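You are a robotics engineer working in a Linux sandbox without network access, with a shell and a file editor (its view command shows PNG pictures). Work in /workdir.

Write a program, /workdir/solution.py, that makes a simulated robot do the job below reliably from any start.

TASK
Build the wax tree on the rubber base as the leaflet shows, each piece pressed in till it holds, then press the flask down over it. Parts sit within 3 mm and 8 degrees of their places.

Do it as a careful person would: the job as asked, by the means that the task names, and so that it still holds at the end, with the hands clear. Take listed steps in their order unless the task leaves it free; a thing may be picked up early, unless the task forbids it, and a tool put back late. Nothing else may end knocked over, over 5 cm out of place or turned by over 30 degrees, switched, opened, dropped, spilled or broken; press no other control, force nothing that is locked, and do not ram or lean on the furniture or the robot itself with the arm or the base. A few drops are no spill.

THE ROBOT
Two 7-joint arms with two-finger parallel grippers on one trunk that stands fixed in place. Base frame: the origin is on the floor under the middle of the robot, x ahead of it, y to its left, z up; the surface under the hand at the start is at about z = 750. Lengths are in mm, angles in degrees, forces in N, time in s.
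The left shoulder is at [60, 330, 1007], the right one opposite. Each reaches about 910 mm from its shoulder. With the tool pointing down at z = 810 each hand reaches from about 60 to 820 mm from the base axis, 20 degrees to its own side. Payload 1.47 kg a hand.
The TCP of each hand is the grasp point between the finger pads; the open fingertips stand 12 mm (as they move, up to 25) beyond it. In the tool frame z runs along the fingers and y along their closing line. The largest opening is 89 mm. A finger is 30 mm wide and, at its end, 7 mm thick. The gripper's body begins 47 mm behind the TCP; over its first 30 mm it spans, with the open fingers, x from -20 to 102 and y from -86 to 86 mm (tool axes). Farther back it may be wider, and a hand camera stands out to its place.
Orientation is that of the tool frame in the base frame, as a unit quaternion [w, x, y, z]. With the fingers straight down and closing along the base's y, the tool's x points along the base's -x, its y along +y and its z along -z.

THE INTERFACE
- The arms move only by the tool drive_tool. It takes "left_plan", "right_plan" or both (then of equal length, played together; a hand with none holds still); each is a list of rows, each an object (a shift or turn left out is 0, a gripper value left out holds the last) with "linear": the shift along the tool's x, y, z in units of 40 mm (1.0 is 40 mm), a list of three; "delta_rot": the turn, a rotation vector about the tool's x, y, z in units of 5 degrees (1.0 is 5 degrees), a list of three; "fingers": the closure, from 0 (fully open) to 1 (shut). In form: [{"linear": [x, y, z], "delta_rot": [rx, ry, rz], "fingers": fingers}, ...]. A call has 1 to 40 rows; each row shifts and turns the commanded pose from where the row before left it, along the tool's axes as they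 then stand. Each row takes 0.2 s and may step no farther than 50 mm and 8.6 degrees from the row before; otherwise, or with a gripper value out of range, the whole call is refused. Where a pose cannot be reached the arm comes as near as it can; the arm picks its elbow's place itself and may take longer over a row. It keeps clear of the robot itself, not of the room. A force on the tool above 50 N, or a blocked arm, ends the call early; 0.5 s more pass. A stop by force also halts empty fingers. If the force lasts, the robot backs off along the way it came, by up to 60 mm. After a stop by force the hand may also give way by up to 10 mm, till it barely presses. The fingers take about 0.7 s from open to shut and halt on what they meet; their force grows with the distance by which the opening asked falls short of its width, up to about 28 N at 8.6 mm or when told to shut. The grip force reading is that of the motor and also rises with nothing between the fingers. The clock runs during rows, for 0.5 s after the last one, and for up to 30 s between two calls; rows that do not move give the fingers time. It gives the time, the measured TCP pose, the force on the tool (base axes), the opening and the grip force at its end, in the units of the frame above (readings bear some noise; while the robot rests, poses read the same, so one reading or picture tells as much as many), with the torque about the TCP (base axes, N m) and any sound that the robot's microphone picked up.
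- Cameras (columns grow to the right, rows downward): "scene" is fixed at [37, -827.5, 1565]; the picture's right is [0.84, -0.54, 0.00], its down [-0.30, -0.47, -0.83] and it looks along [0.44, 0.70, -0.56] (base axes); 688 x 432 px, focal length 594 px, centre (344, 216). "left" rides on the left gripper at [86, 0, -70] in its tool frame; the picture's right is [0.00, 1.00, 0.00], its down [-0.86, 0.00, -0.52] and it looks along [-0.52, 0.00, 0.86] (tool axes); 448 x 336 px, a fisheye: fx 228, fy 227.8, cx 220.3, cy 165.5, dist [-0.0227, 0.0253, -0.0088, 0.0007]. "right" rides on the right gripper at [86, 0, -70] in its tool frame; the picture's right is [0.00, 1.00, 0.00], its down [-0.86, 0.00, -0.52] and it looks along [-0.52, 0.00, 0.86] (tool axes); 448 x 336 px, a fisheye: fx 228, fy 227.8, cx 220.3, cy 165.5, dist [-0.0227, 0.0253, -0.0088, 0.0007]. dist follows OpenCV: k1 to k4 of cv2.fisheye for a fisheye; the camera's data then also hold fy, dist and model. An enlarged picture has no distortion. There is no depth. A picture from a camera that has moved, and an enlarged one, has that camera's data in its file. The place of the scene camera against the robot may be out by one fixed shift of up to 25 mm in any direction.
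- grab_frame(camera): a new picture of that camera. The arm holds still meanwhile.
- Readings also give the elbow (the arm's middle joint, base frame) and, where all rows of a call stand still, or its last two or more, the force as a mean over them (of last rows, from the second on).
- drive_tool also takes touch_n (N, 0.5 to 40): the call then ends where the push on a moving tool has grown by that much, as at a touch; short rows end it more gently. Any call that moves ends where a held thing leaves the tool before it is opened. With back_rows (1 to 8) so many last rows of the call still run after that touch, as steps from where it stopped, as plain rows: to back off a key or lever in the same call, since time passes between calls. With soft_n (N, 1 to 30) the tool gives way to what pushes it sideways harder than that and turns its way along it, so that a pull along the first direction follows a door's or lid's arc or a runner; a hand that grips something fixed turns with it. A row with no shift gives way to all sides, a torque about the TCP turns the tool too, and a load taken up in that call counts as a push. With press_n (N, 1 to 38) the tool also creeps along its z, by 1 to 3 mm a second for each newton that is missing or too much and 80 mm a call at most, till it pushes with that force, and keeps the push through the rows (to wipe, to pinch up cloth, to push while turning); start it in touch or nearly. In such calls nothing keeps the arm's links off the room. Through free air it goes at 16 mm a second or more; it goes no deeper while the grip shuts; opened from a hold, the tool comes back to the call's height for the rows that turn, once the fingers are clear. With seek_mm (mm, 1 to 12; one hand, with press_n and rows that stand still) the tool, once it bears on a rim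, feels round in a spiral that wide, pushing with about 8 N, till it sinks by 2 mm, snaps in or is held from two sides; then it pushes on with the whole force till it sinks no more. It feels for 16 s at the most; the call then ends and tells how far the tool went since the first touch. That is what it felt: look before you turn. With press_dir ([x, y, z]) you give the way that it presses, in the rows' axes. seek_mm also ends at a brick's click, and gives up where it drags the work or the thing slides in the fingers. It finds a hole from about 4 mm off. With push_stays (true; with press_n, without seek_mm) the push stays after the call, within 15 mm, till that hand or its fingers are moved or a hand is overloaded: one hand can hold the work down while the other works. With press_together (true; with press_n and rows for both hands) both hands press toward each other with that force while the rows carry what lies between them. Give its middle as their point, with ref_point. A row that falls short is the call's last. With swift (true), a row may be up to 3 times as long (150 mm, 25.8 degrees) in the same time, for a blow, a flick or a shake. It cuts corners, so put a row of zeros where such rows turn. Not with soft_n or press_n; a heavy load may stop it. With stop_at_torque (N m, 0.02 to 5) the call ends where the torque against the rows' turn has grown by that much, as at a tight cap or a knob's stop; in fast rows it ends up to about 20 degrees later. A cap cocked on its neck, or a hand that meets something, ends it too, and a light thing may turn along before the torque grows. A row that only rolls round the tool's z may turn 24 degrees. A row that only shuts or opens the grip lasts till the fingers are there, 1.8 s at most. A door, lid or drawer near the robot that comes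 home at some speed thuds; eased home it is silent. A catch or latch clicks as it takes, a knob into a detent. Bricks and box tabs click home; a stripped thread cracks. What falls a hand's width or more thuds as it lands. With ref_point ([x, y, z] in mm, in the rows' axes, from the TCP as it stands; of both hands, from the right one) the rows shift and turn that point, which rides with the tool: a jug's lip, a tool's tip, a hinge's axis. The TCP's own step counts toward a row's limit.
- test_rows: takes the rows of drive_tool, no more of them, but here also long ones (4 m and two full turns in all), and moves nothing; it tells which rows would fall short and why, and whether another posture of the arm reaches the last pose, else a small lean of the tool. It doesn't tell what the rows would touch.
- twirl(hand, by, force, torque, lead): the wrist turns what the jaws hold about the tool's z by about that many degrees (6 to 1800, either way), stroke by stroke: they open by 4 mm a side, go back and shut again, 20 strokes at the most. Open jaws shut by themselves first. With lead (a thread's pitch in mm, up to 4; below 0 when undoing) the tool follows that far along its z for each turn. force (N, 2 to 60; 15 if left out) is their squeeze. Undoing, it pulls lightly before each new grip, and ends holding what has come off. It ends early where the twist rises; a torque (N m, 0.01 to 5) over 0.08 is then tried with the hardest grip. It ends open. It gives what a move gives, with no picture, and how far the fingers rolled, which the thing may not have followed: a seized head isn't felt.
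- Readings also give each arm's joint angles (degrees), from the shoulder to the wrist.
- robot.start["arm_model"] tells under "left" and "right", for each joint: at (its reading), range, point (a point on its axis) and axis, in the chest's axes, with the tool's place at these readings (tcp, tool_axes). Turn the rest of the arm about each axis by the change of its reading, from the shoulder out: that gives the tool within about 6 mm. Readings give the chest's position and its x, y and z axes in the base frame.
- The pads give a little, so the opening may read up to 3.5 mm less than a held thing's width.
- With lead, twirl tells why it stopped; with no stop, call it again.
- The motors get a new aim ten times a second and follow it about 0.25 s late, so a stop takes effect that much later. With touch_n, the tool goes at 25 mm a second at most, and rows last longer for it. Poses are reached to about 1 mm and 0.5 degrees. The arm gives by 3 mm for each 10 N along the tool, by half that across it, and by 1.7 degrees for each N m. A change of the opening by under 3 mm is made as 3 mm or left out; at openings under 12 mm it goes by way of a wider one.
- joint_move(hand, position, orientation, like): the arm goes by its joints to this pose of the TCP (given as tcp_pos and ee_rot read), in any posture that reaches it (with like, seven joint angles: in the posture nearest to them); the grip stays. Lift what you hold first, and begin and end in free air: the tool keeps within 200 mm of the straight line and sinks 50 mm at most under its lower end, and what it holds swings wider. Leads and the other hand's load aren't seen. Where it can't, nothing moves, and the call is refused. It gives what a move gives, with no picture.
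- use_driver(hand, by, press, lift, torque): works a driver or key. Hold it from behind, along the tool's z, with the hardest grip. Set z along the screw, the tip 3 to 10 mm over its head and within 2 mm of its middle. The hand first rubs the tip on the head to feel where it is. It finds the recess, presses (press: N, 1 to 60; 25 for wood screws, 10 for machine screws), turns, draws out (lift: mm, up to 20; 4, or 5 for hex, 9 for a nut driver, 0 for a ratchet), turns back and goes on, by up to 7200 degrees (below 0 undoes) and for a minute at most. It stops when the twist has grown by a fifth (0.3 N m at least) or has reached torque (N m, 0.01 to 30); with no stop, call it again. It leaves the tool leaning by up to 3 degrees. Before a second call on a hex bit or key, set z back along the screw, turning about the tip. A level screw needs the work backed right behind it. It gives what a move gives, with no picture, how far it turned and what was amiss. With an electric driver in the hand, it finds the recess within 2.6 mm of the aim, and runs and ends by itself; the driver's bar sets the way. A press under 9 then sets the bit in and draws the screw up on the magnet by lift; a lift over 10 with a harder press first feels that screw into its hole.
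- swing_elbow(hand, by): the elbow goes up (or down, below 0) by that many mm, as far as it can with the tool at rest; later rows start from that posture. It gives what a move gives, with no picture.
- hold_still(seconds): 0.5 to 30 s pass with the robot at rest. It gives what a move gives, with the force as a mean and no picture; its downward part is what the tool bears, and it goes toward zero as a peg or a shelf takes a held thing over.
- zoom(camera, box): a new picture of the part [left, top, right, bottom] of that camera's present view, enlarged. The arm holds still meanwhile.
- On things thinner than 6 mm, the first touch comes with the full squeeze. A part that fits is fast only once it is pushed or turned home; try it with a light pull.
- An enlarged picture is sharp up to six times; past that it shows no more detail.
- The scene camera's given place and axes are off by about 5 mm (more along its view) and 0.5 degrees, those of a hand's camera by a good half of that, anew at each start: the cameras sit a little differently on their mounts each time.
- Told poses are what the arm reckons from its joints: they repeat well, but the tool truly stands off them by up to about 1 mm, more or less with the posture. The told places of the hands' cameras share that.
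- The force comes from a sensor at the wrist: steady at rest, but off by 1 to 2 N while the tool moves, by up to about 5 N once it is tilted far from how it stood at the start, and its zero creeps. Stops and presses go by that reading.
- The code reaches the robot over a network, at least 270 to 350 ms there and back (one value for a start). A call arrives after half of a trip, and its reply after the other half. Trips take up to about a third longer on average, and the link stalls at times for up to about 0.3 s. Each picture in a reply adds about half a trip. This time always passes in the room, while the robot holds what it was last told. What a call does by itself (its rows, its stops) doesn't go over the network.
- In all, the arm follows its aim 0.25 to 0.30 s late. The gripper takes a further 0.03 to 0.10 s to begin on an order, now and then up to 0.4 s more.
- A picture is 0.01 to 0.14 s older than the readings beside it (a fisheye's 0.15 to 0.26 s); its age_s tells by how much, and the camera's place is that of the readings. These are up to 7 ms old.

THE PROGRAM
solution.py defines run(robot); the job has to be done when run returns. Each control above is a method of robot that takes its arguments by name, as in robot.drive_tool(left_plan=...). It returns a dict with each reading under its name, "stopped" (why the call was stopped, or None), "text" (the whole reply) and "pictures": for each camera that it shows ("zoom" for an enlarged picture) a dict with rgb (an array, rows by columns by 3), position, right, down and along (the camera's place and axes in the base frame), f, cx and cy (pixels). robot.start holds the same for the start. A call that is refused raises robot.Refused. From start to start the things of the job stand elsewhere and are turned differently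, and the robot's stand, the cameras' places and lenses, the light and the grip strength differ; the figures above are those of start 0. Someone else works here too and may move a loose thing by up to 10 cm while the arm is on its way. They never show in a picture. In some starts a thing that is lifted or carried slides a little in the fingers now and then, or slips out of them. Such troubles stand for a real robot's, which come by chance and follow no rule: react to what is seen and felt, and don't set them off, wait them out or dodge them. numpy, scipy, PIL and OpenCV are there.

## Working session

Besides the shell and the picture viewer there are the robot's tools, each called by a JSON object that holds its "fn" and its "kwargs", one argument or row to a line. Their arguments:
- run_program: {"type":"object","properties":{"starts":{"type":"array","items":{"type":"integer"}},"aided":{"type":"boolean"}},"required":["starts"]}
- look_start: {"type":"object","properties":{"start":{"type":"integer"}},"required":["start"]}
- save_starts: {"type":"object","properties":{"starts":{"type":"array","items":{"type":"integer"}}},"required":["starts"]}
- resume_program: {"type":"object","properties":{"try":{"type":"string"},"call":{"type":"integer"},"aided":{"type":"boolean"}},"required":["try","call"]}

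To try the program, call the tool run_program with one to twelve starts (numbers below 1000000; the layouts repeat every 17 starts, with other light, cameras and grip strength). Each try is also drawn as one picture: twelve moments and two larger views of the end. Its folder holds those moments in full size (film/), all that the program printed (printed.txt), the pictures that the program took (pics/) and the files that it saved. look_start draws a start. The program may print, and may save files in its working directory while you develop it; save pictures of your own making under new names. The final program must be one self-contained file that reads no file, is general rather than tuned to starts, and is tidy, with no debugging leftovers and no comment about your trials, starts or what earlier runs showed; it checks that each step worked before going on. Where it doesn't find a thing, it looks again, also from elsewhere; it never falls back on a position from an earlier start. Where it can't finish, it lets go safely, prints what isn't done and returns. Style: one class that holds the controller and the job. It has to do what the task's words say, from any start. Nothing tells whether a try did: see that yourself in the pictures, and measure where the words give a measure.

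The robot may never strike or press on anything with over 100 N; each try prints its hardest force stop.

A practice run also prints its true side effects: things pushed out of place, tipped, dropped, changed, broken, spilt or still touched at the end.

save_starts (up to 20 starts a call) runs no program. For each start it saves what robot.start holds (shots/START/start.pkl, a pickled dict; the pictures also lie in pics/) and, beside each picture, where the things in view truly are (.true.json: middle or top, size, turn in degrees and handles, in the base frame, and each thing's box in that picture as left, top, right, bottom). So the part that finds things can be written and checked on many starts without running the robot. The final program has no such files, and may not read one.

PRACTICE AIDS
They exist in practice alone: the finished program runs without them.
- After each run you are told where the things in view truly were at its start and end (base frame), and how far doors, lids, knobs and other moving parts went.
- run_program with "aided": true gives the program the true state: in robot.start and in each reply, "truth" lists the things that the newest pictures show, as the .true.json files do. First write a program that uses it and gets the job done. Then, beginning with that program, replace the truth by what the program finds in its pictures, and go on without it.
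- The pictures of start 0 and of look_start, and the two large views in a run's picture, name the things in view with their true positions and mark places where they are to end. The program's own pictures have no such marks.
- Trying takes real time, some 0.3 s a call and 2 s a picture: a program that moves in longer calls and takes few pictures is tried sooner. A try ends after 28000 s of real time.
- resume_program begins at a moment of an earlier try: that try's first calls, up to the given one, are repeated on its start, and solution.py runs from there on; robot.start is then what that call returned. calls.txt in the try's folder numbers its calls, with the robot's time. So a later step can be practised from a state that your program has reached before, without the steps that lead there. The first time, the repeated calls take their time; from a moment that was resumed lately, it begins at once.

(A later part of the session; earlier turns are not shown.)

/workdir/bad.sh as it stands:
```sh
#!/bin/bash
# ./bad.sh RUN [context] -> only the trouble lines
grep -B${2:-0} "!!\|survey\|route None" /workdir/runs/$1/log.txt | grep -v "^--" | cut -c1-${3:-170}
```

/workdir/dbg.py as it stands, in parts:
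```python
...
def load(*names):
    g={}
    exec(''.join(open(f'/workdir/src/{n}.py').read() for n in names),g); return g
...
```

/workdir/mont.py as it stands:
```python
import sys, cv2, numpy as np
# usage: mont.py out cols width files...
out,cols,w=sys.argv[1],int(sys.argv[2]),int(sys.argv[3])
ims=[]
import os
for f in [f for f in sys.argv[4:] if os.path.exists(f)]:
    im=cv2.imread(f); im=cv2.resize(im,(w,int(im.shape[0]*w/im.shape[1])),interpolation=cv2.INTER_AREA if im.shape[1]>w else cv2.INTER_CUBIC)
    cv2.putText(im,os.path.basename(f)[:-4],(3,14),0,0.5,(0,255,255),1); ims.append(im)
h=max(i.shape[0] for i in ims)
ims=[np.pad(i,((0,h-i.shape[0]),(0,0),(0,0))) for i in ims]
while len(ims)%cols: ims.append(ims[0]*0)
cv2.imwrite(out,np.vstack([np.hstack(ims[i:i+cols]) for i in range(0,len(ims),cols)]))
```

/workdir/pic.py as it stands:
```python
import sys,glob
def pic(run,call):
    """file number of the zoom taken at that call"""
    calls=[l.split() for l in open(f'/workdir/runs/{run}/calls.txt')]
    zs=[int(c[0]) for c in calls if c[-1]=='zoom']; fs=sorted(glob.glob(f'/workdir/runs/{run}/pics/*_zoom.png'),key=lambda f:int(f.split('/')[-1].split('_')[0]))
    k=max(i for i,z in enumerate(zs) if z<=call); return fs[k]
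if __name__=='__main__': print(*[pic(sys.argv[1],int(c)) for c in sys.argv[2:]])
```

{"fn": "run_program", "kwargs": {
  "starts": [24,25,26,27,28,29]
}}

```text
start 24: the program ran to its end; ended at 1962 s after 1035 calls; force stops 0; side effects: none; picture: runs/029_start24/film.png
truly, at the start (base frame, mm): rubber sprue base middle [598.0, 198.0, 762.0], turned -80.0 degrees; wax stem middle [384.0, 485.0, 756.0], turned -33.0 degrees; red wax tier middle [632.0, 434.0, 792.0], turned 84.0 degrees; wax band middle [400.0, 66.0, 772.0], turned -93.0 degrees; wax band middle [438.0, 16.0, 772.0], turned -93.0 degrees; wax band middle [480.0, 62.0, 772.0], turned -93.0 degrees; wax band middle [518.0, 12.0, 772.0], turned -93.0 degrees; wax band middle [560.0, 58.0, 772.0], turned -93.0 degrees; yellow wax tier middle [413.0, 203.0, 773.0], turned -119.0 degrees; wax signet middle [633.0, -41.0, 753.0], turned 70.0 degrees; wax signet middle [510.0, -72.0, 753.0], turned 6.0 degrees; wax signet middle [552.0, -68.0, 753.0], turned -131.0 degrees; wax signet middle [332.0, 14.0, 753.0], turned 174.0 degrees; wax signet middle [518.0, 301.0, 753.0], turned -110.0 degrees; wax dome middle [588.0, -132.0, 754.0], turned 99.0 degrees; perforated flask middle [393.0, -102.0, 794.0], turned -69.0 degrees
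truly, at the end (base frame, mm): rubber sprue base middle [603.0, 196.0, 762.0], turned -81.0 degrees; wax stem middle [603.0, 196.0, 778.0], turned 152.0 degrees; red wax tier middle [600.0, 198.0, 816.0], turned 55.0 degrees; wax band middle [581.0, 180.0, 811.0], turned 87.0 degrees; wax band middle [581.0, 212.0, 811.0], turned -87.0 degrees; wax band middle [630.0, 197.0, 811.0], turned -88.0 degrees; wax band middle [611.0, 171.0, 811.0], turned -90.0 degrees; wax band middle [611.0, 222.0, 811.0], turned 92.0 degrees; yellow wax tier middle [605.0, 196.0, 857.0], turned -89.0 degrees; wax signet middle [581.0, 212.0, 859.0], turned -87.0 degrees; wax signet middle [581.0, 180.0, 859.0], turned 91.0 degrees; wax signet middle [630.0, 197.0, 859.0], turned -87.0 degrees; wax signet middle [611.0, 222.0, 859.0], turned -88.0 degrees; wax signet middle [611.0, 171.0, 859.0], turned 92.0 degrees; wax dome middle [603.0, 196.0, 890.0], turned -90.0 degrees; perforated flask middle [393.0, -102.0, 794.0], turned -69.0 degrees

start 25: the program ran to its end; ended at 1871 s after 1000 calls; force stops 0; side effects: none; picture: runs/029_start25/film.png
truly, at the start (base frame, mm): rubber sprue base middle [671.0, 95.0, 762.0], turned 27.0 degrees; wax stem middle [434.0, 183.0, 756.0], turned 104.0 degrees; red wax tier middle [515.0, 348.0, 785.0], turned -79.0 degrees; wax band middle [485.0, -26.0, 772.0], turned -90.0 degrees; wax band middle [525.0, -74.0, 772.0], turned -90.0 degrees; wax band middle [565.0, -26.0, 772.0], turned -90.0 degrees; wax band middle [605.0, -74.0, 772.0], turned -90.0 degrees; wax band middle [645.0, -26.0, 772.0], turned -90.0 degrees; yellow wax tier middle [620.0, 289.0, 787.0], turned 9.0 degrees; wax signet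 middle [782.0, -214.0, 753.0], turned -142.0 degrees; wax signet middle [465.0, 60.0, 753.0], turned -43.0 degrees; wax signet middle [769.0, -105.0, 753.0], turned -101.0 degrees; wax signet middle [567.0, 161.0, 753.0], turned 167.0 degrees; wax signet middle [647.0, -303.0, 753.0], turned 13.0 degrees; wax dome middle [479.0, 121.0, 754.0], turned 154.0 degrees; perforated flask middle [534.0, -254.0, 794.0], turned -97.0 degrees
truly, at the end (base frame, mm): rubber sprue base middle [675.0, 93.0, 762.0], turned 28.0 degrees; wax stem middle [675.0, 93.0, 778.0], turned 99.0 degrees; red wax tier middle [678.0, 93.0, 816.0], turned -86.0 degrees; wax band middle [702.0, 95.0, 811.0], turned 95.0 degrees; wax band middle [686.0, 68.0, 811.0], turned -87.0 degrees; wax band middle [682.0, 119.0, 811.0], turned 95.0 degrees; wax band middle [655.0, 75.0, 811.0], turned -90.0 degrees; wax band middle [652.0, 107.0, 811.0], turned 96.0 degrees; yellow wax tier middle [676.0, 95.0, 857.0], turned -14.0 degrees; wax signet middle [652.0, 107.0, 859.0], turned 95.0 degrees; wax signet middle [702.0, 95.0, 859.0], turned 93.0 degrees; wax signet middle [686.0, 68.0, 859.0], turned 92.0 degrees; wax signet middle [655.0, 75.0, 859.0], turned 93.0 degrees; wax dome middle [675.0, 93.0, 890.0], turned 94.0 degrees; perforated flask middle [534.0, -254.0, 794.0], turned -97.0 degrees; pattern board middle [585.0, -50.0, 757.0], turned -90.0 degrees

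start 26: the program ran to its end; ended at 1511 s after 777 calls; force stops 0; side effects: none; picture: runs/029_start26/film.png
truly, at the start (base frame, mm): rubber sprue base middle [594.0, 126.0, 762.0], turned -174.0 degrees; wax stem middle [562.0, 439.0, 756.0], turned 41.0 degrees; red wax tier middle [484.0, 392.0, 778.0], turned -76.0 degrees; wax band middle [435.0, 24.0, 772.0], turned -90.0 degrees; wax band middle [475.0, -24.0, 772.0], turned -90.0 degrees; wax band middle [515.0, 24.0, 772.0], turned -90.0 degrees; wax band middle [555.0, -24.0, 772.0], turned -90.0 degrees; wax band middle [595.0, 24.0, 772.0], turned -90.0 degrees; yellow wax tier middle [369.0, 254.0, 773.0], turned 136.0 degrees; wax signet middle [431.0, 112.0, 753.0], turned 8.0 degrees; wax signet middle [498.0, 209.0, 753.0], turned -9.0 degrees; wax signet middle [708.0, 164.0, 753.0], turned 55.0 degrees; wax signet middle [411.0, 177.0, 753.0], turned 18.0 degrees; wax signet middle [712.0, -22.0, 753.0], turned 155.0 degrees; wax dome middle [500.0, -224.0, 754.0], turned 80.0 degrees; perforated flask middle [489.0, -117.0, 794.0], turned -112.0 degrees
truly, at the end (base frame, mm): rubber sprue base middle [599.0, 125.0, 762.0], turned -174.0 degrees; wax stem middle [599.0, 125.0, 778.0], turned 50.0 degrees; red wax tier middle [601.0, 125.0, 816.0], turned -89.0 degrees; wax band middle [607.0, 151.0, 811.0], turned -87.0 degrees; wax band middle [577.0, 141.0, 811.0], turned -88.0 degrees; wax band middle [626.0, 126.0, 811.0], turned 91.0 degrees; wax band middle [577.0, 109.0, 811.0], turned 88.0 degrees; wax band middle [607.0, 100.0, 811.0], turned -91.0 degrees; yellow wax tier middle [597.0, 124.0, 857.0], turned 127.0 degrees; wax signet middle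 [626.0, 126.0, 859.0], turned -90.0 degrees; wax signet middle [607.0, 151.0, 859.0], turned 93.0 degrees; wax signet middle [577.0, 141.0, 859.0], turned 92.0 degrees; wax signet middle [608.0, 100.0, 859.0], turned 90.0 degrees; wax signet middle [590.0, -61.0, 758.0], turned -86.0 degrees; wax dome middle [500.0, -224.0, 754.0], turned 80.0 degrees; perforated flask middle [489.0, -117.0, 794.0], turned -112.0 degrees

start 27: the program ran to its end; ended at 2226 s after 1084 calls; force stops 0; side effects: none; picture: runs/029_start27/film.png
truly, at the start (base frame, mm): rubber sprue base middle [717.0, 85.0, 762.0], turned -90.0 degrees; wax stem middle [679.0, 208.0, 756.0], turned 143.0 degrees; red wax tier middle [537.0, 385.0, 784.0], turned -81.0 degrees; wax band middle [584.0, -31.0, 772.0], turned -83.0 degrees; wax band middle [630.0, -74.0, 772.0], turned -83.0 degrees; wax band middle [664.0, -22.0, 772.0], turned -83.0 degrees; wax band middle [709.0, -65.0, 772.0], turned -83.0 degrees; wax band middle [743.0, -12.0, 772.0], turned -83.0 degrees; yellow wax tier middle [746.0, 351.0, 782.0], turned -121.0 degrees; wax signet middle [767.0, 198.0, 753.0], turned 47.0 degrees; wax signet middle [742.0, -129.0, 753.0], turned 97.0 degrees; wax signet middle [805.0, -293.0, 753.0], turned 98.0 degrees; wax signet middle [596.0, 188.0, 753.0], turned -139.0 degrees; wax signet middle [510.0, -161.0, 753.0], turned 73.0 degrees; wax dome middle [831.0, 75.0, 754.0], turned 177.0 degrees; perforated flask middle [637.0, -248.0, 794.0], turned -125.0 degrees
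truly, at the end (base frame, mm): rubber sprue base middle [720.0, 80.0, 762.0], turned -81.0 degrees; wax stem middle [720.0, 80.0, 778.0], turned 144.0 degrees; red wax tier middle [723.0, 80.0, 816.0], turned -91.0 degrees; wax band middle [747.0, 79.0, 811.0], turned -89.0 degrees; wax band middle [728.0, 54.0, 811.0], turned -92.0 degrees; wax band middle [729.0, 105.0, 811.0], turned -89.0 degrees; wax band middle [699.0, 96.0, 811.0], turned -92.0 degrees; wax band middle [698.0, 64.0, 811.0], turned -93.0 degrees; yellow wax tier middle [721.0, 77.0, 857.0], turned -163.0 degrees; wax signet middle [574.0, 63.0, 753.0], turned 122.0 degrees; wax signet middle [805.0, -293.0, 753.0], turned 98.0 degrees; wax signet middle [747.0, 79.0, 859.0], turned -117.0 degrees; wax signet middle [498.0, 217.0, 763.0], turned 149.0 degrees; wax dome middle [831.0, 75.0, 754.0], turned 177.0 degrees; perforated flask middle [637.0, -248.0, 794.0], turned -125.0 degrees; pattern board middle [686.0, -44.0, 757.0], turned -83.0 degrees

start 28: the program ran to its end; ended at 1702 s after 872 calls; force stops 0; side effects: none; picture: runs/029_start28/film.png
truly, at the start (base frame, mm): rubber sprue base middle [564.0, 230.0, 762.0], turned -82.0 degrees; wax stem middle [313.0, 459.0, 756.0], turned 10.0 degrees; red wax tier middle [324.0, 191.0, 778.0], turned -166.0 degrees; wax band middle [385.0, 74.0, 772.0], turned -90.0 degrees; wax band middle [425.0, 26.0, 772.0], turned -90.0 degrees; wax band middle [465.0, 74.0, 772.0], turned -90.0 degrees; wax band middle [505.0, 26.0, 772.0], turned -90.0 degrees; wax band middle [545.0, 74.0, 772.0], turned -90.0 degrees; yellow wax tier middle [406.0, 145.0, 773.0], turned -7.0 degrees; wax signet middle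 [308.0, 58.0, 753.0], turned -153.0 degrees; wax signet middle [529.0, -36.0, 753.0], turned 12.0 degrees; wax signet middle [367.0, -97.0, 753.0], turned 2.0 degrees; wax signet middle [451.0, 231.0, 753.0], turned -169.0 degrees; wax signet middle [446.0, -101.0, 753.0], turned 161.0 degrees; wax dome middle [603.0, 118.0, 754.0], turned 156.0 degrees; perforated flask middle [626.0, -149.0, 794.0], turned -81.0 degrees
truly, at the end (base frame, mm): rubber sprue base middle [570.0, 231.0, 762.0], turned -83.0 degrees; wax stem middle [570.0, 231.0, 778.0], turned 170.0 degrees; red wax tier middle [568.0, 229.0, 816.0], turned 125.0 degrees; wax band middle [548.0, 215.0, 811.0], turned -92.0 degrees; wax band middle [549.0, 247.0, 811.0], turned -89.0 degrees; wax band middle [597.0, 230.0, 811.0], turned -91.0 degrees; wax band middle [578.0, 205.0, 811.0], turned 87.0 degrees; wax band middle [579.0, 256.0, 811.0], turned 89.0 degrees; yellow wax tier middle [568.0, 232.0, 857.0], turned 53.0 degrees; wax signet middle [578.0, 205.0, 859.0], turned -91.0 degrees; wax signet middle [597.0, 230.0, 859.0], turned -91.0 degrees; wax signet middle [548.0, 215.0, 859.0], turned 89.0 degrees; wax signet middle [579.0, 256.0, 859.0], turned 90.0 degrees; wax signet middle [549.0, 247.0, 859.0], turned 93.0 degrees; wax dome middle [570.0, 231.0, 890.0], turned -91.0 degrees; perforated flask middle [570.0, 231.0, 833.0], turned -180.0 degrees
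The tree is built and the flask is pressed down over it.

start 29: the program ran to its end; ended at 1614 s after 808 calls; force stops 0; side effects: none; picture: runs/029_start29/film.png
truly, at the start (base frame, mm): rubber sprue base middle [623.0, 89.0, 762.0], turned -28.0 degrees; wax stem middle [492.0, 370.0, 756.0], turned -167.0 degrees; red wax tier middle [582.0, 210.0, 786.0], turned -160.0 degrees; wax band middle [435.0, -26.0, 772.0], turned -90.0 degrees; wax band middle [475.0, -74.0, 772.0], turned -90.0 degrees; wax band middle [515.0, -26.0, 772.0], turned -90.0 degrees; wax band middle [555.0, -74.0, 772.0], turned -90.0 degrees; wax band middle [595.0, -26.0, 772.0], turned -90.0 degrees; yellow wax tier middle [383.0, 338.0, 773.0], turned -109.0 degrees; wax signet middle [465.0, 106.0, 753.0], turned 44.0 degrees; wax signet middle [381.0, 172.0, 753.0], turned 12.0 degrees; wax signet middle [492.0, 51.0, 753.0], turned 96.0 degrees; wax signet middle [471.0, -147.0, 753.0], turned -94.0 degrees; wax signet middle [390.0, 60.0, 753.0], turned -93.0 degrees; wax dome middle [395.0, 120.0, 754.0], turned 176.0 degrees; perforated flask middle [659.0, -226.0, 794.0], turned -128.0 degrees
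truly, at the end (base frame, mm): rubber sprue base middle [629.0, 85.0, 762.0], turned -29.0 degrees; wax stem middle [629.0, 85.0, 778.0], turned -123.0 degrees; red wax tier middle [630.0, 83.0, 816.0], turned -161.0 degrees; wax band middle [637.0, 111.0, 811.0], turned -86.0 degrees; wax band middle [607.0, 101.0, 811.0], turned 92.0 degrees; wax band middle [656.0, 86.0, 811.0], turned -88.0 degrees; wax band middle [608.0, 69.0, 811.0], turned 88.0 degrees; wax band middle [638.0, 60.0, 811.0], turned -90.0 degrees; yellow wax tier middle [632.0, 85.0, 857.0], turned -89.0 degrees; wax signet middle [656.0, 86.0, 859.0], turned 90.0 degrees; wax signet middle [607.0, 101.0, 859.0], turned 91.0 degrees; wax signet middle [637.0, 111.0, 859.0], turned 92.0 degrees; wax signet middle [608.0, 69.0, 859.0], turned 90.0 degrees; wax signet middle [638.0, 60.0, 859.0], turned 89.0 degrees; wax dome middle [629.0, 85.0, 890.0], turned 90.0 degrees; perforated flask middle [629.0, 85.0, 833.0], turned -80.0 degrees
The tree is built and the flask is pressed down over it.
```

```bash
cd /workdir; for s in 24 25 26 27 28 29; do echo "== $s"; ./bad.sh 029_start$s 0 150 | grep -v "move !!"; done
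```

```text
== 24
[38 54] survey None missing 0 wall 634 front 629 (80s)
[87 172]   !! REFUSED joint_move it found no way there; nothing moved
[88 174]   !! REFUSED joint_move it found no way there; nothing moved
[144 272]   !! stopped drive_tool stopped in row 7 (left hand): the held thing left the tool; the commanded pose is now the measured one
[144 272]  insert !! False l [ 611.4  429.8 1011.6] o0.0 F[ 0.2  0.  -0.2] (1s)
[144 272]  lift !! False l [ 611.4  429.8 1011.6] o0.0 F[ 0.2  0.  -0.2] (0s)
[453 846]  drag !! False l [ 530.1 -100.5  811.8] o0.0 F[-0.5  0.  -1. ] (9s)
[496 937]   !! REFUSED joint_move it found no way there; nothing moved
[640 1226]   GRIP !! lost m0.35 [0. 0. 0. 0. 0. 0.]
[640 1226]  insert !! False l [604.5 149.9 893.7] o9.2 F[-0.1  0.1 -0.3] (9s)
[640 1226]  lift !! False l [604.5 149.9 893.7] o9.2 F[-0.1  0.1 -0.3] (0s)
[934 1795]   !! REFUSED joint_move it found no way there; nothing moved
[935 1798]   !! REFUSED joint_move it found no way there; nothing moved
[936 1800]   !! REFUSED joint_move it found no way there; nothing moved
[937 1801]   !! REFUSED joint_move it found no way there; nothing moved
[937 1801]  pick !! False l [ 362.4  -18.3 1024.1] o16.1 F[ 0.3 -0.2  0.2] (7s)
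[945 1822]   !! REFUSED joint_move it found no way there; nothing moved
[946 1825]   !! REFUSED joint_move it found no way there; nothing moved
[947 1827]   !! REFUSED joint_move it found no way there; nothing moved
[948 1829]   !! REFUSED joint_move it found no way there; nothing moved
[948 1829]  pick !! False l [ 365.4  -16.7 1032.9] o16.1 F[0.4 0.  0. ] (5s)
[960 1855]   !! REFUSED joint_move it found no way there; nothing moved
[961 1858]   !! REFUSED joint_move it found no way there; nothing moved
[962 1860]   !! REFUSED joint_move it found no way there; nothing moved
[963 1862]   !! REFUSED joint_move it found no way there; nothing moved
[963 1862]  pick !! False l [ 358.1  -17.2 1033.4] o16.1 F[ 0.3 -0.1  0.7] (7s)
[975 1888]   !! REFUSED joint_move it found no way there; nothing moved
[976 1891]   !! REFUSED joint_move it found no way there; nothing moved
[977 1893]   !! REFUSED joint_move it found no way there; nothing moved
[978 1895]   !! REFUSED joint_move it found no way there; nothing moved
[978 1895]  pick !! False l [ 365.4  -16.3 1034. ] o16.1 F[0.4 0.1 0.1] (6s)
[990 1920]   !! REFUSED joint_move it found no way there; nothing moved
[991 1923]   !! REFUSED joint_move it found no way there; nothing moved
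[992 1925]   !! REFUSED joint_move it found no way there; nothing moved
[993 1927]   !! REFUSED joint_move it found no way there; nothing moved
[993 1927]  pick !! False l [ 357.3  -18.  1032.9] o16.1 F[0.  0.3 0. ] (6s)
[1005 1954]   !! REFUSED joint_move it found no way there; nothing moved
[1006 1957]   !! REFUSED joint_move it found no way there; nothing moved
[1007 1959]   !! REFUSED joint_move it found no way there; nothing moved
[1008 1961]   !! REFUSED joint_move it found no way there; nothing moved
[1008 1961]  pick !! False l [ 361.5  -17.7 1024. ] o16.1 F[0.3 0.  0.2] (8s)
[1008 1961] !! ERROR snags
== 25
[38 53] survey None missing 0 wall 538 front 731 (77s)
[144 259]  !! REFUSED joint_move it found no way there; nothing moved
[459 861]   sits !! False l [702.1  96.5 900.7] o9.2 F[-0.5  0.1  0.4] tip[26.4  2.5 98. ] (0s)
[459 861]  insert !! False l [702.1  96.5 900.7] o9.2 F[-0.5  0.1  0.4] (24s)
[481 907]   sits !! False l [701.4  97.5 900.7] o9.2 F[-0.1  0.3  1.1] tip[25.7  2.2 98.4] (0s)
[481 907]  insert !! False l [701.4  97.5 900.7] o9.2 F[-0.1  0.3  1.1] (26s)
[695 1322]   sits !! False r [629.9 112.4 869.8] o20.0 F[-2.3 -0.6  1. ] tip[-22.   15.6 100.9] (0s)
[695 1322]  insert !! False r [629.9 112.4 869.8] o20.0 F[-2.3 -0.6  1. ] (34s)
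[864 1637]   !! REFUSED joint_move it found no way there; nothing moved
[865 1641]   !! REFUSED joint_move it found no way there; nothing moved
[866 1643]   !! REFUSED joint_move it found no way there; nothing moved
[867 1644]   !! REFUSED joint_move it found no way there; nothing moved
[867 1644]  pick !! False l [ 511.9  -82.  1043.6] o15.9 F[-1.4 -0.4 -0.8] (5s)
[875 1663]   !! REFUSED joint_move it found no way there; nothing moved
[876 1666]   !! REFUSED joint_move it found no way there; nothing moved
[877 1668]   !! REFUSED joint_move it found no way there; nothing moved
[878 1670]   !! REFUSED joint_move it found no way there; nothing moved
[878 1670]  pick !! False l [ 511.6  -83.9 1043.6] o15.9 F[-2.1 -0.5 -0.4] (5s)
[886 1690]   !! REFUSED joint_move it found no way there; nothing moved
[887 1693]   !! REFUSED joint_move it found no way there; nothing moved
[888 1695]   !! REFUSED joint_move it found no way there; nothing moved
[889 1697]   !! REFUSED joint_move it found no way there; nothing moved
[889 1697]  pick !! False l [ 508.8  -73.2 1053. ] o15.9 F[-1.6 -0.9 -0.5] (5s)
[897 1716]   !! REFUSED joint_move it found no way there; nothing moved
[898 1719]   !! REFUSED joint_move it found no way there; nothing moved
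[899 1721]   !! REFUSED joint_move it found no way there; nothing moved
[900 1723]   !! REFUSED joint_move it found no way there; nothing moved
[900 1723]  pick !! False l [ 508.9  -74.7 1052.3] o15.9 F[-1.4 -0.2 -0.6] (5s)
[912 1750]   !! REFUSED joint_move it found no way there; nothing moved
[913 1752]   !! REFUSED joint_move it found no way there; nothing moved
[914 1754]   !! REFUSED joint_move it found no way there; nothing moved
[915 1756]   !! REFUSED joint_move it found no way there; nothing moved
[915 1756]  pick !! False l [ 510.3  -89.  1052. ] o15.9 F[-1.7 -0.7 -0.7] (7s)
[923 1774]   !! REFUSED joint_move it found no way there; nothing moved
[924 1777]   !! REFUSED joint_move it found no way there; nothing moved
[925 1780]   !! REFUSED joint_move it found no way there; nothing moved
[926 1782]   !! REFUSED joint_move it found no way there; nothing moved
[926 1782]  pick !! False l [ 510.4  -72.6 1052. ] o15.9 F[-1.2 -0.9 -1.1] (5s)
[938 1809]   !! REFUSED joint_move it found no way there; nothing moved
[939 1812]   !! REFUSED joint_move it found no way there; nothing moved
[940 1815]   !! REFUSED joint_move it found no way there; nothing moved
[941 1817]   !! REFUSED joint_move it found no way there; nothing moved
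[941 1817]  pick !! False l [ 508.   -73.1 1052.5] o15.9 F[-1.6 -0.6 -1.1] (7s)
[949 1836]   !! REFUSED joint_move it found no way there; nothing moved
[950 1839]   !! REFUSED joint_move it found no way there; nothing moved
[951 1841]   !! REFUSED joint_move it found no way there; nothing moved
[952 1843]   !! REFUSED joint_move it found no way there; nothing moved
[952 1843]  pick !! False l [ 510.4  -85.1 1044.3] o15.9 F[-1.6 -0.8 -0.5] (5s)
[960 1864]   !! REFUSED joint_move it found no way there; nothing moved
[961 1867]   !! REFUSED joint_move it found no way there; nothing moved
[962 1869]   !! REFUSED joint_move it found no way there; nothing moved
[963 1871]   !! REFUSED joint_move it found no way there; nothing moved
[963 1871]  pick !! False l [ 511.4  -91.8 1052.1] o15.9 F[-1.6 -0.9 -0.8] (6s)
[963 1871] !! ERROR snags
== 26
[38 56] survey None missing 0 wall 588 front 716 (85s)
[692 1336]   !! REFUSED joint_move it found no way there; nothing moved
[693 1338]   !! stopped joint_move stopped (right hand): the held thing left the tool; the commanded pose is now the measured one
[693 1338]  insert !! False r [ 582.4 -132.4  980.3] o0.0 F[-1.3  0.9  0.4] (3s)
[693 1338]  lift !! False r [ 582.4 -132.4  980.3] o0.0 F[-1.3  0.9  0.4] (0s)
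[706 1363]  pick !! False l [589.8 -63.5 818.9] o27.6 F[-0.5  0.  -0.5] (6s)
[716 1382]  pick !! False l [594.4 -60.9 819.5] o27.6 F[-0.3 -0.1 -0.4] (4s)
[726 1401]  pick !! False l [591.  -60.2 820.1] o27.2 F[-0.4 -0.3 -0.4] (4s)
[736 1422]  pick !! False l [591.2 -58.7 818.7] o27.6 F[-0.5 -0.2 -0.4] (4s)
[746 1445]  pick !! False l [590.5 -57.2 820.2] o27.2 F[-0.6  0.  -0.2] (4s)
[756 1469]  pick !! False l [588.8 -63.9 820. ] o27.6 F[-0.8 -0.3 -0.2] (5s)
[766 1490]  pick !! False l [594.5 -56.  820.3] o27.6 F[-0.9 -0.2 -0.1] (4s)
[776 1510]  pick !! False l [589.7 -60.1 819.4] o27.6 F[-0.9 -0.1 -0.5] (4s)
[776 1510] !! ERROR snags
== 27
[38 56] survey None missing 0 wall 536 front 851 (81s)
[153 289]   sits !! False l [714.9  80.3 840.8] o12.9 F[-0.1 -0.1 -0.4] tip[ 0.3 -0.4 45.5] (0s)
[153 289]  insert !! False l [714.9  80.3 840.8] o12.9 F[-0.1 -0.1 -0.4] (20s)
[343 659]   sits !! False l [691.5 101.1 842.5] o5.9 F[-0.2 -0.3 -0.3] tip[-21.9  15.9  49.7] (0s)
[343 659]  insert !! False l [691.5 101.1 842.5] o5.9 F[-0.2 -0.3 -0.3] (28s)
[365 702]   sits !! False l [691.7 100.8 842.5] o5.9 F[-0.6  0.  -0.2] tip[-21.9  15.7  49.8] (0s)
[365 702]  insert !! False l [691.7 100.8 842.5] o5.9 F[-0.6  0.  -0.2] (25s)
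[570 1102]  press !! False l [749.8  94.1 887.4] o9.2 F[ 1.6  1.5 34. ] (7s)
[589 1141]    !! stopped drive_tool stopped in row 10 (left hand): the arm was blocked (hand on something outside); the commanded pose is now the meas
[589 1141]   push !! False l [751.2  97.  872.3] o8.9 F[-2.6 -0.5  5.1] tip[37.1 -3.  70.6] 34 N (3s)
[589 1141]  press !! False l [751.2  97.  872.3] o8.9 F[-2.6 -0.5  5.1] (7s)
[659 1281]  insert !! False l [747.4  94.1 929.5] o9.2 F[-0.6 -0.1  0.8] (7s)
[669 1309]  insert !! False l [747.4  92.7 927.6] o9.2 F[-0.1  0.  -0.2] (23s)
[677 1324]   !! stopped drive_tool stopped in row 1 (left hand): the held thing left the tool; the commanded pose is now the measured one
[677 1324]  insert !! False l [ 649.7  118.8 1006.1] o0.0 F[-0.2 -0.3 -0.4] (4s)
[677 1324]  lift !! False l [ 649.7  118.8 1006.1] o0.0 F[-0.2 -0.3 -0.4] (0s)
[709 1386]  insert !! False l [743.2 109.9 895. ] o20.0 F[-0.4  0.   1.2] (18s)
[723 1415]  insert !! False l [743.2 109.5 894.8] o20.0 F[-0.7 -0.4  1.3] (14s)
[737 1444]  insert !! False l [743.8 109.1 895. ] o20.0 F[-0.2  0.   1.6] (13s)
[751 1473]  insert !! False l [745.  107.4 894.8] o20.0 F[-0.3 -0.1  1.1] (14s)
[792 1558]  insert !! False l [746.6 107.6 895.2] o20.0 F[-0.8 -0.1  1.6] (15s)
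[806 1587]  insert !! False l [747.7 107.4 895.5] o20.0 F[-0.4  0.   1.1] (14s)
[820 1617]  insert !! False l [746.9 106.2 893.8] o20.0 F[-0.3  0.1 -0.1] (13s)
[834 1647]  insert !! False l [749.3 104.2 895.7] o20.0 F[-0.3 -0.1  1.8] (13s)
[856 1702]  pick !! False l [550.  138.8 820.2] o27.8 F[-0.4 -0.4 -0.1] (5s)
[866 1730]  pick !! False l [503.3 215.6 820.3] o27.8 F[-0.4 -0.5  0.1] (6s)
[930 1863]  insert !! False l [749.6  92.4 925.5] o9.2 F[-0.4 -0.5  2.1] (23s)
[943 1894]  insert !! False l [748.6  92.2 922.5] o9.2 F[-0.8 -1.1  1.7] (16s)
[956 1925]  insert !! False l [750.8  92.4 925.2] o9.2 F[-0.5 -0.2  1.6] (15s)
[969 1955]  insert !! False l [749.7  92.7 925.2] o9.2 F[-0.7 -0.5  1.9] (17s)
[1037 2101]  insert !! False l [750.3  87.8 928.6] o8.9 F[-0.1 -0.4 -0.9] (15s)
[1049 2128]   GRIP !! lost m0.18 [0. 0. 0. 0. 0. 0.]
[1049 2128]  insert !! False l [746.4  87.6 923.1] o8.9 F[-0.6 -0.6 -0.3] (19s)
[1061 2162]   GRIP !! lost m0.14 [0. 0. 0. 0. 0. 0.]
[1061 2162]  insert !! False l [746.3  88.  922.5] o8.9 F[-0.5 -0.4 -0.1] (17s)
[1073 2195]   GRIP !! lost m0.16 [0. 0. 0. 0. 0. 0.]
[1073 2195]  insert !! False l [746.9  88.7 923.1] o8.9 F[-0.4 -0.6 -0.2] (18s)
[1084 2226] !! ERROR snags
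== 28
[38 58] survey None missing 0 wall 634 front 611 (86s)
[62 126]   !! REFUSED joint_move it found no way there; nothing moved
[63 128]   !! REFUSED joint_move it found no way there; nothing moved
[78 156]   sits !! False l [552.6 210.8 801.5] o12.7 F[0.  0.6 1.4] tip[-0.5 -0.9 22.1] (0s)
[78 156]  insert !! False l [552.6 210.8 801.5] o12.7 F[0.  0.6 1.4] (19s)
[92 183]   sits !! False l [552.9 211.1 801.4] o12.7 F[0.1 0.7 1.1] tip[-0.6 -0.9 22. ] (0s)
[92 183]  insert !! False l [552.9 211.1 801.4] o12.7 F[0.1 0.7 1.1] (13s)
[97 193]   !! REFUSED joint_move it found no way there; nothing moved
[860 1686]   !! stopped drive_tool stopped in row 4 (left hand): the held thing left the tool; the commanded pose is now the measured one
== 29
[38 58] survey None missing 0 wall 536 front 662 (87s)
[347 679]  pick !! False l [380.6 338.6 842.2] o22.8 F[ 0.4  0.  -0.3] (4s)
[584 1152]   !! REFUSED joint_move it found no way there; nothing moved
[792 1590]   !! stopped drive_tool stopped in row 5 (left hand): the held thing left the tool; the commanded pose is now the measured one
```

```bash
cd /workdir; grep "route  flask\|locate  flask" runs/029_start24/log.txt | head -4 | cut -c1-200;  grep "route  flask\|locate  flask" runs/029_start25/log.txt | head -4 | cut -c1-200; awk '$1>=926 && $1<=938' runs/029_start24/log2.txt | cut -c1-110; awk '$1>=856 && $1<=868' runs/029_start25/log2.txt | cut -c1-110; python3 - <<'E'
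import pickle
s=pickle.load(open('shots/'+sorted(__import__('os').listdir('shots'))[0]+'/start.pkl','rb'))
print(s['arm_model']['left']['range'], s['arm_model']['left']['at'])
E
```

```text
[929 1782] locate  flask [391.8 -99.9 794.5] tilt 90 s0.76 m0.77 (7s)
[929 1782] route  flask table None grasps left room 6.0 6.0 ease 24 z[ 0. -0. -1.] take[  88   53    0   92  -71  101 -122] put[ 23 -13   0 142   0  51 -66] (1s)
[942 1812] locate  flask [392.  -99.8 794.5] tilt 90 s0.62 m0.60 (6s)
[942 1812] route  flask table None grasps left room 6.0 6.0 ease 24 z[ 0. -0. -1.] take[ 88  55   0  88 -71 102  40] put[ 21 -13   0 142   0  51  96] (1s)
[861 1628] locate  flask [ 534.8 -253.8  794.5] tilt 90 s0.63 m0.63 (7s)
[861 1628] route  flask table None grasps left room 6.0 6.0 ease 23 z[ 0. -0. -1.] take[  73   54   -1   89 -108   76 -123] put[ 30   1   0 125   0  52 -59] (1s)
[872 1654] locate  flask [ 534.5 -254.1  794.5] tilt 90 s0.62 m0.62 (6s)
[872 1654] route  flask table None grasps left room 6.0 6.0 ease 23 z[-0. -0. -1.] take[  73   54   -1   89 -108   76 -123] put[ 30   1   0 125   0  52 -59] (1s)
926 joint_move r [406.4, -219.7, 1006.7] o88.4 F[-0.1, -0.3, -0.3] M[0.05, -0.02, -0.03] 
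927 joint_move r [436.9, -166.1, 985.5] o88.4 F[0.2, -0.3, -0.1] M[0.04, -0.01, 0.01] 
928 drive_tool r [493.6, -160.9, 958.7] o88.4 F[0.1, -0.3, -0.1] M[0.04, -0.03, -0.01] 
929 zoom 
930 drive_tool r [436.5, -167.3, 984.8] o88.4 F[0.1, -0.2, -0.1] M[0.04, -0.02, 0.0] 
931 joint_move r [404.0, -221.4, 1006.7] o88.4 F[-0.2, -0.1, 0.2] M[0.01, -0.06, -0.01] 
932 joint_move r [377.1, -286.4, 1029.4] o88.4 F[0.3, -0.2, -0.1] M[0.04, 0.01, -0.01] 
933 joint_move r [329.8, -369.9, 1025.0] o88.4 F[0.1, -0.2, 0.0] M[0.03, 0.0, 0.01] 
934 drive_tool r [329.8, -369.9, 1025.3] o88.4 F[0.2, 0.0, -0.2] M[0.01, 0.01, 0.01] 
935 joint_move l [369.4, 240.3, 1036.8] o16.1 F[-0.2, -0.1, -0.6] M[0.08, 0.0, -0.03] 
936 joint_move l [393.3, 88.2, 1026.9] o16.1 F[0.2, -0.1, 0.1] M[0.01, 0.03, 0.0] 
937 joint_move l [362.4, -18.3, 1024.1] o16.1 F[0.3, -0.2, 0.2] M[0.01, 0.04, 0.03] 
938 joint_move l [330.6, 370.0, 1025.1] o16.1 F[-0.2, 0.0, -0.3] M[0.0, -0.03, -0.03] 
856 joint_move l [330.4, 370.0, 1024.7] o15.9 F[0.0, -0.8, -0.1] M[0.12, 0.02, 0.02] 
857 drive_tool l [329.5, 370.6, 1025.7] o15.9 F[-0.7, -0.4, -0.3] M[0.05, -0.08, 0.0] 
858 joint_move r [534.2, -372.5, 992.2] o24.8 F[-0.4, -1.3, -1.2] M[0.28, -0.04, -0.09] 
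859 drive_tool r [532.5, -372.5, 958.8] o24.8 F[-0.4, -1.8, -1.1] M[0.31, -0.03, -0.07] 
860 drive_tool r [532.4, -372.5, 958.9] o88.8 F[-0.4, -1.8, -1.1] M[0.32, -0.03, -0.06] 
861 zoom 
862 drive_tool r [532.7, -372.1, 985.1] o88.8 F[-0.3, -1.5, -1.5] M[0.33, -0.02, -0.06] 
863 joint_move r [329.8, -369.7, 1025.3] o88.8 F[-1.2, -0.3, -0.9] M[0.07, -0.18, -0.01] 
864 drive_tool r [329.8, -370.8, 1024.3] o88.8 F[-1.2, -0.5, -0.7] M[0.1, -0.17, -0.01] 
865 joint_move l [471.2, 288.2, 1061.1] o15.9 F[-1.2, 0.0, -0.9] M[0.11, -0.16, -0.11] 
866 joint_move l [541.3, 70.6, 1054.7] o15.9 F[-1.5, -0.2, -0.4] M[0.07, -0.14, -0.09] 
867 joint_move l [511.9, -82.0, 1043.6] o15.9 F[-1.4, -0.4, -0.8] M[0.05, -0.14, 0.01] 
868 joint_move l [329.6, 370.6, 1024.7] o15.9 F[-0.4, -0.8, -0.4] M[0.11, -0.03, 0.01] 
[[-175.0, 175.0], [-116.0, 118.0], [-175.0, 175.0], [-3.0, 181.0], [-175.0, 175.0], [-95.0, 178.0], [-175.0, 175.0]] [36.16, -25.08, -15.72, 122.56, -6.74, 81.77, -157.14]
```

```bash
cd /workdir; awk -F'[][ ]' '$2>=690 && $2<=730' runs/029_start26/log.txt | cut -c1-190; python3 mont.py v/m.jpg 3 600 $(python3 pic.py 029_start26 701) runs/029_start26/o0706.jpg runs/029_start26/o0716.jpg
```

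```text
[691 1333]   fit examine | m0.90 n263 s226 -1.2 0.2 1.1 0.6 0.5 0.4
[691 1333]  lift True r [667.4 -68.1 799.4] o20.4 F[ 0.2 -0.3  0.6] (2s)
[692 1336]   !! REFUSED joint_move it found no way there; nothing moved
[693 1338]   !! stopped joint_move stopped (right hand): the held thing left the tool; the commanded pose is now the measured one
[693 1338]   heard: thud  [('heard', 'thud')]
[693 1338]  insert !! False r [ 582.4 -132.4  980.3] o0.0 F[-1.3  0.9  0.4] (3s)
[693 1338]  lift !! False r [ 582.4 -132.4  980.3] o0.0 F[-1.3  0.9  0.4] (0s)
[693 1338] move !! False r [ 582.4 -132.4  980.3] o0.0 F[-1.3  0.9  0.4] (15s)
[695 1342] recover None r [ 574.3 -129.5 1009. ] o24.0 F[-0.6  0.1  0.4] (1s)
[695 1342] === part 13 signet
[699 1347] locate  signet [590.9 -59.7 753.7] tilt 85 s0.22 m0.28 (2s)
[699 1347] route  signet seat 13 grasps left room 3.1 1.9 ease 14 z[ 0.9  0.5 -0.1] take[ 36  50   0  74   0  55 117] put[  11   42   41  121 -111  103  137] (2s)
[706 1363]   fit sight_thing | m0.14 n282 s-82 -0.2 -0.1 -2.0 3.7 0.8 -4.6
[706 1363]  pick !! False l [589.8 -63.5 818.9] o27.6 F[-0.5  0.  -0.5] (6s)
[706 1363] move !! False l [589.8 -63.5 818.9] o27.6 F[-0.5  0.  -0.5] (6s)
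[706 1363] recover None l [589.8 -63.5 818.9] o27.6 F[-0.5  0.  -0.5] (0s)
[706 1363] === part 13 signet
[711 1372] locate  signet [596.2 -57.  753.8] tilt 85 s0.22 m0.34 (4s)
[711 1372] route  signet seat 13 grasps left room 2.3 5.4 ease 2 z[ 0.9  0.5 -0.1] take[ 36  50   0  73   0  55 111] put[  11   42   41  121 -112  103  149] (2s)
[716 1382]   fit sight_thing | m0.15 n285 s-78 -0.2 -0.7 1.4 7.1 -2.2 9.6
[716 1382]  pick !! False l [594.4 -60.9 819.5] o27.6 F[-0.3 -0.1 -0.4] (4s)
[716 1382] move !! False l [594.4 -60.9 819.5] o27.6 F[-0.3 -0.1 -0.4] (4s)
[716 1382] recover None l [594.4 -60.9 819.5] o27.6 F[-0.3 -0.1 -0.4] (0s)
[716 1382] === part 13 signet
[721 1391] locate  signet [591.4 -59.3 753.7] tilt 85 s0.21 m0.30 (4s)
[721 1391] route  signet seat 13 grasps left room 3.3 2.6 ease 15 z[ 0.9  0.5 -0.1] take[ 36  49   0  75   0  54 118] put[  11   42   41  121 -111  103  137] (2s)
[726 1401]   fit sight_thing | m0.11 n290 s-98 -1.3 0.1 -1.6 2.6 1.6 -8.2
[726 1401]  pick !! False l [591.  -60.2 820.1] o27.2 F[-0.4 -0.3 -0.4] (4s)
[726 1401] move !! False l [591.  -60.2 820.1] o27.2 F[-0.4 -0.3 -0.4] (4s)
[726 1401] recover None l [591.  -60.2 820.1] o27.2 F[-0.4 -0.3 -0.4] (0s)
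[726 1401] === part 13 signet
```

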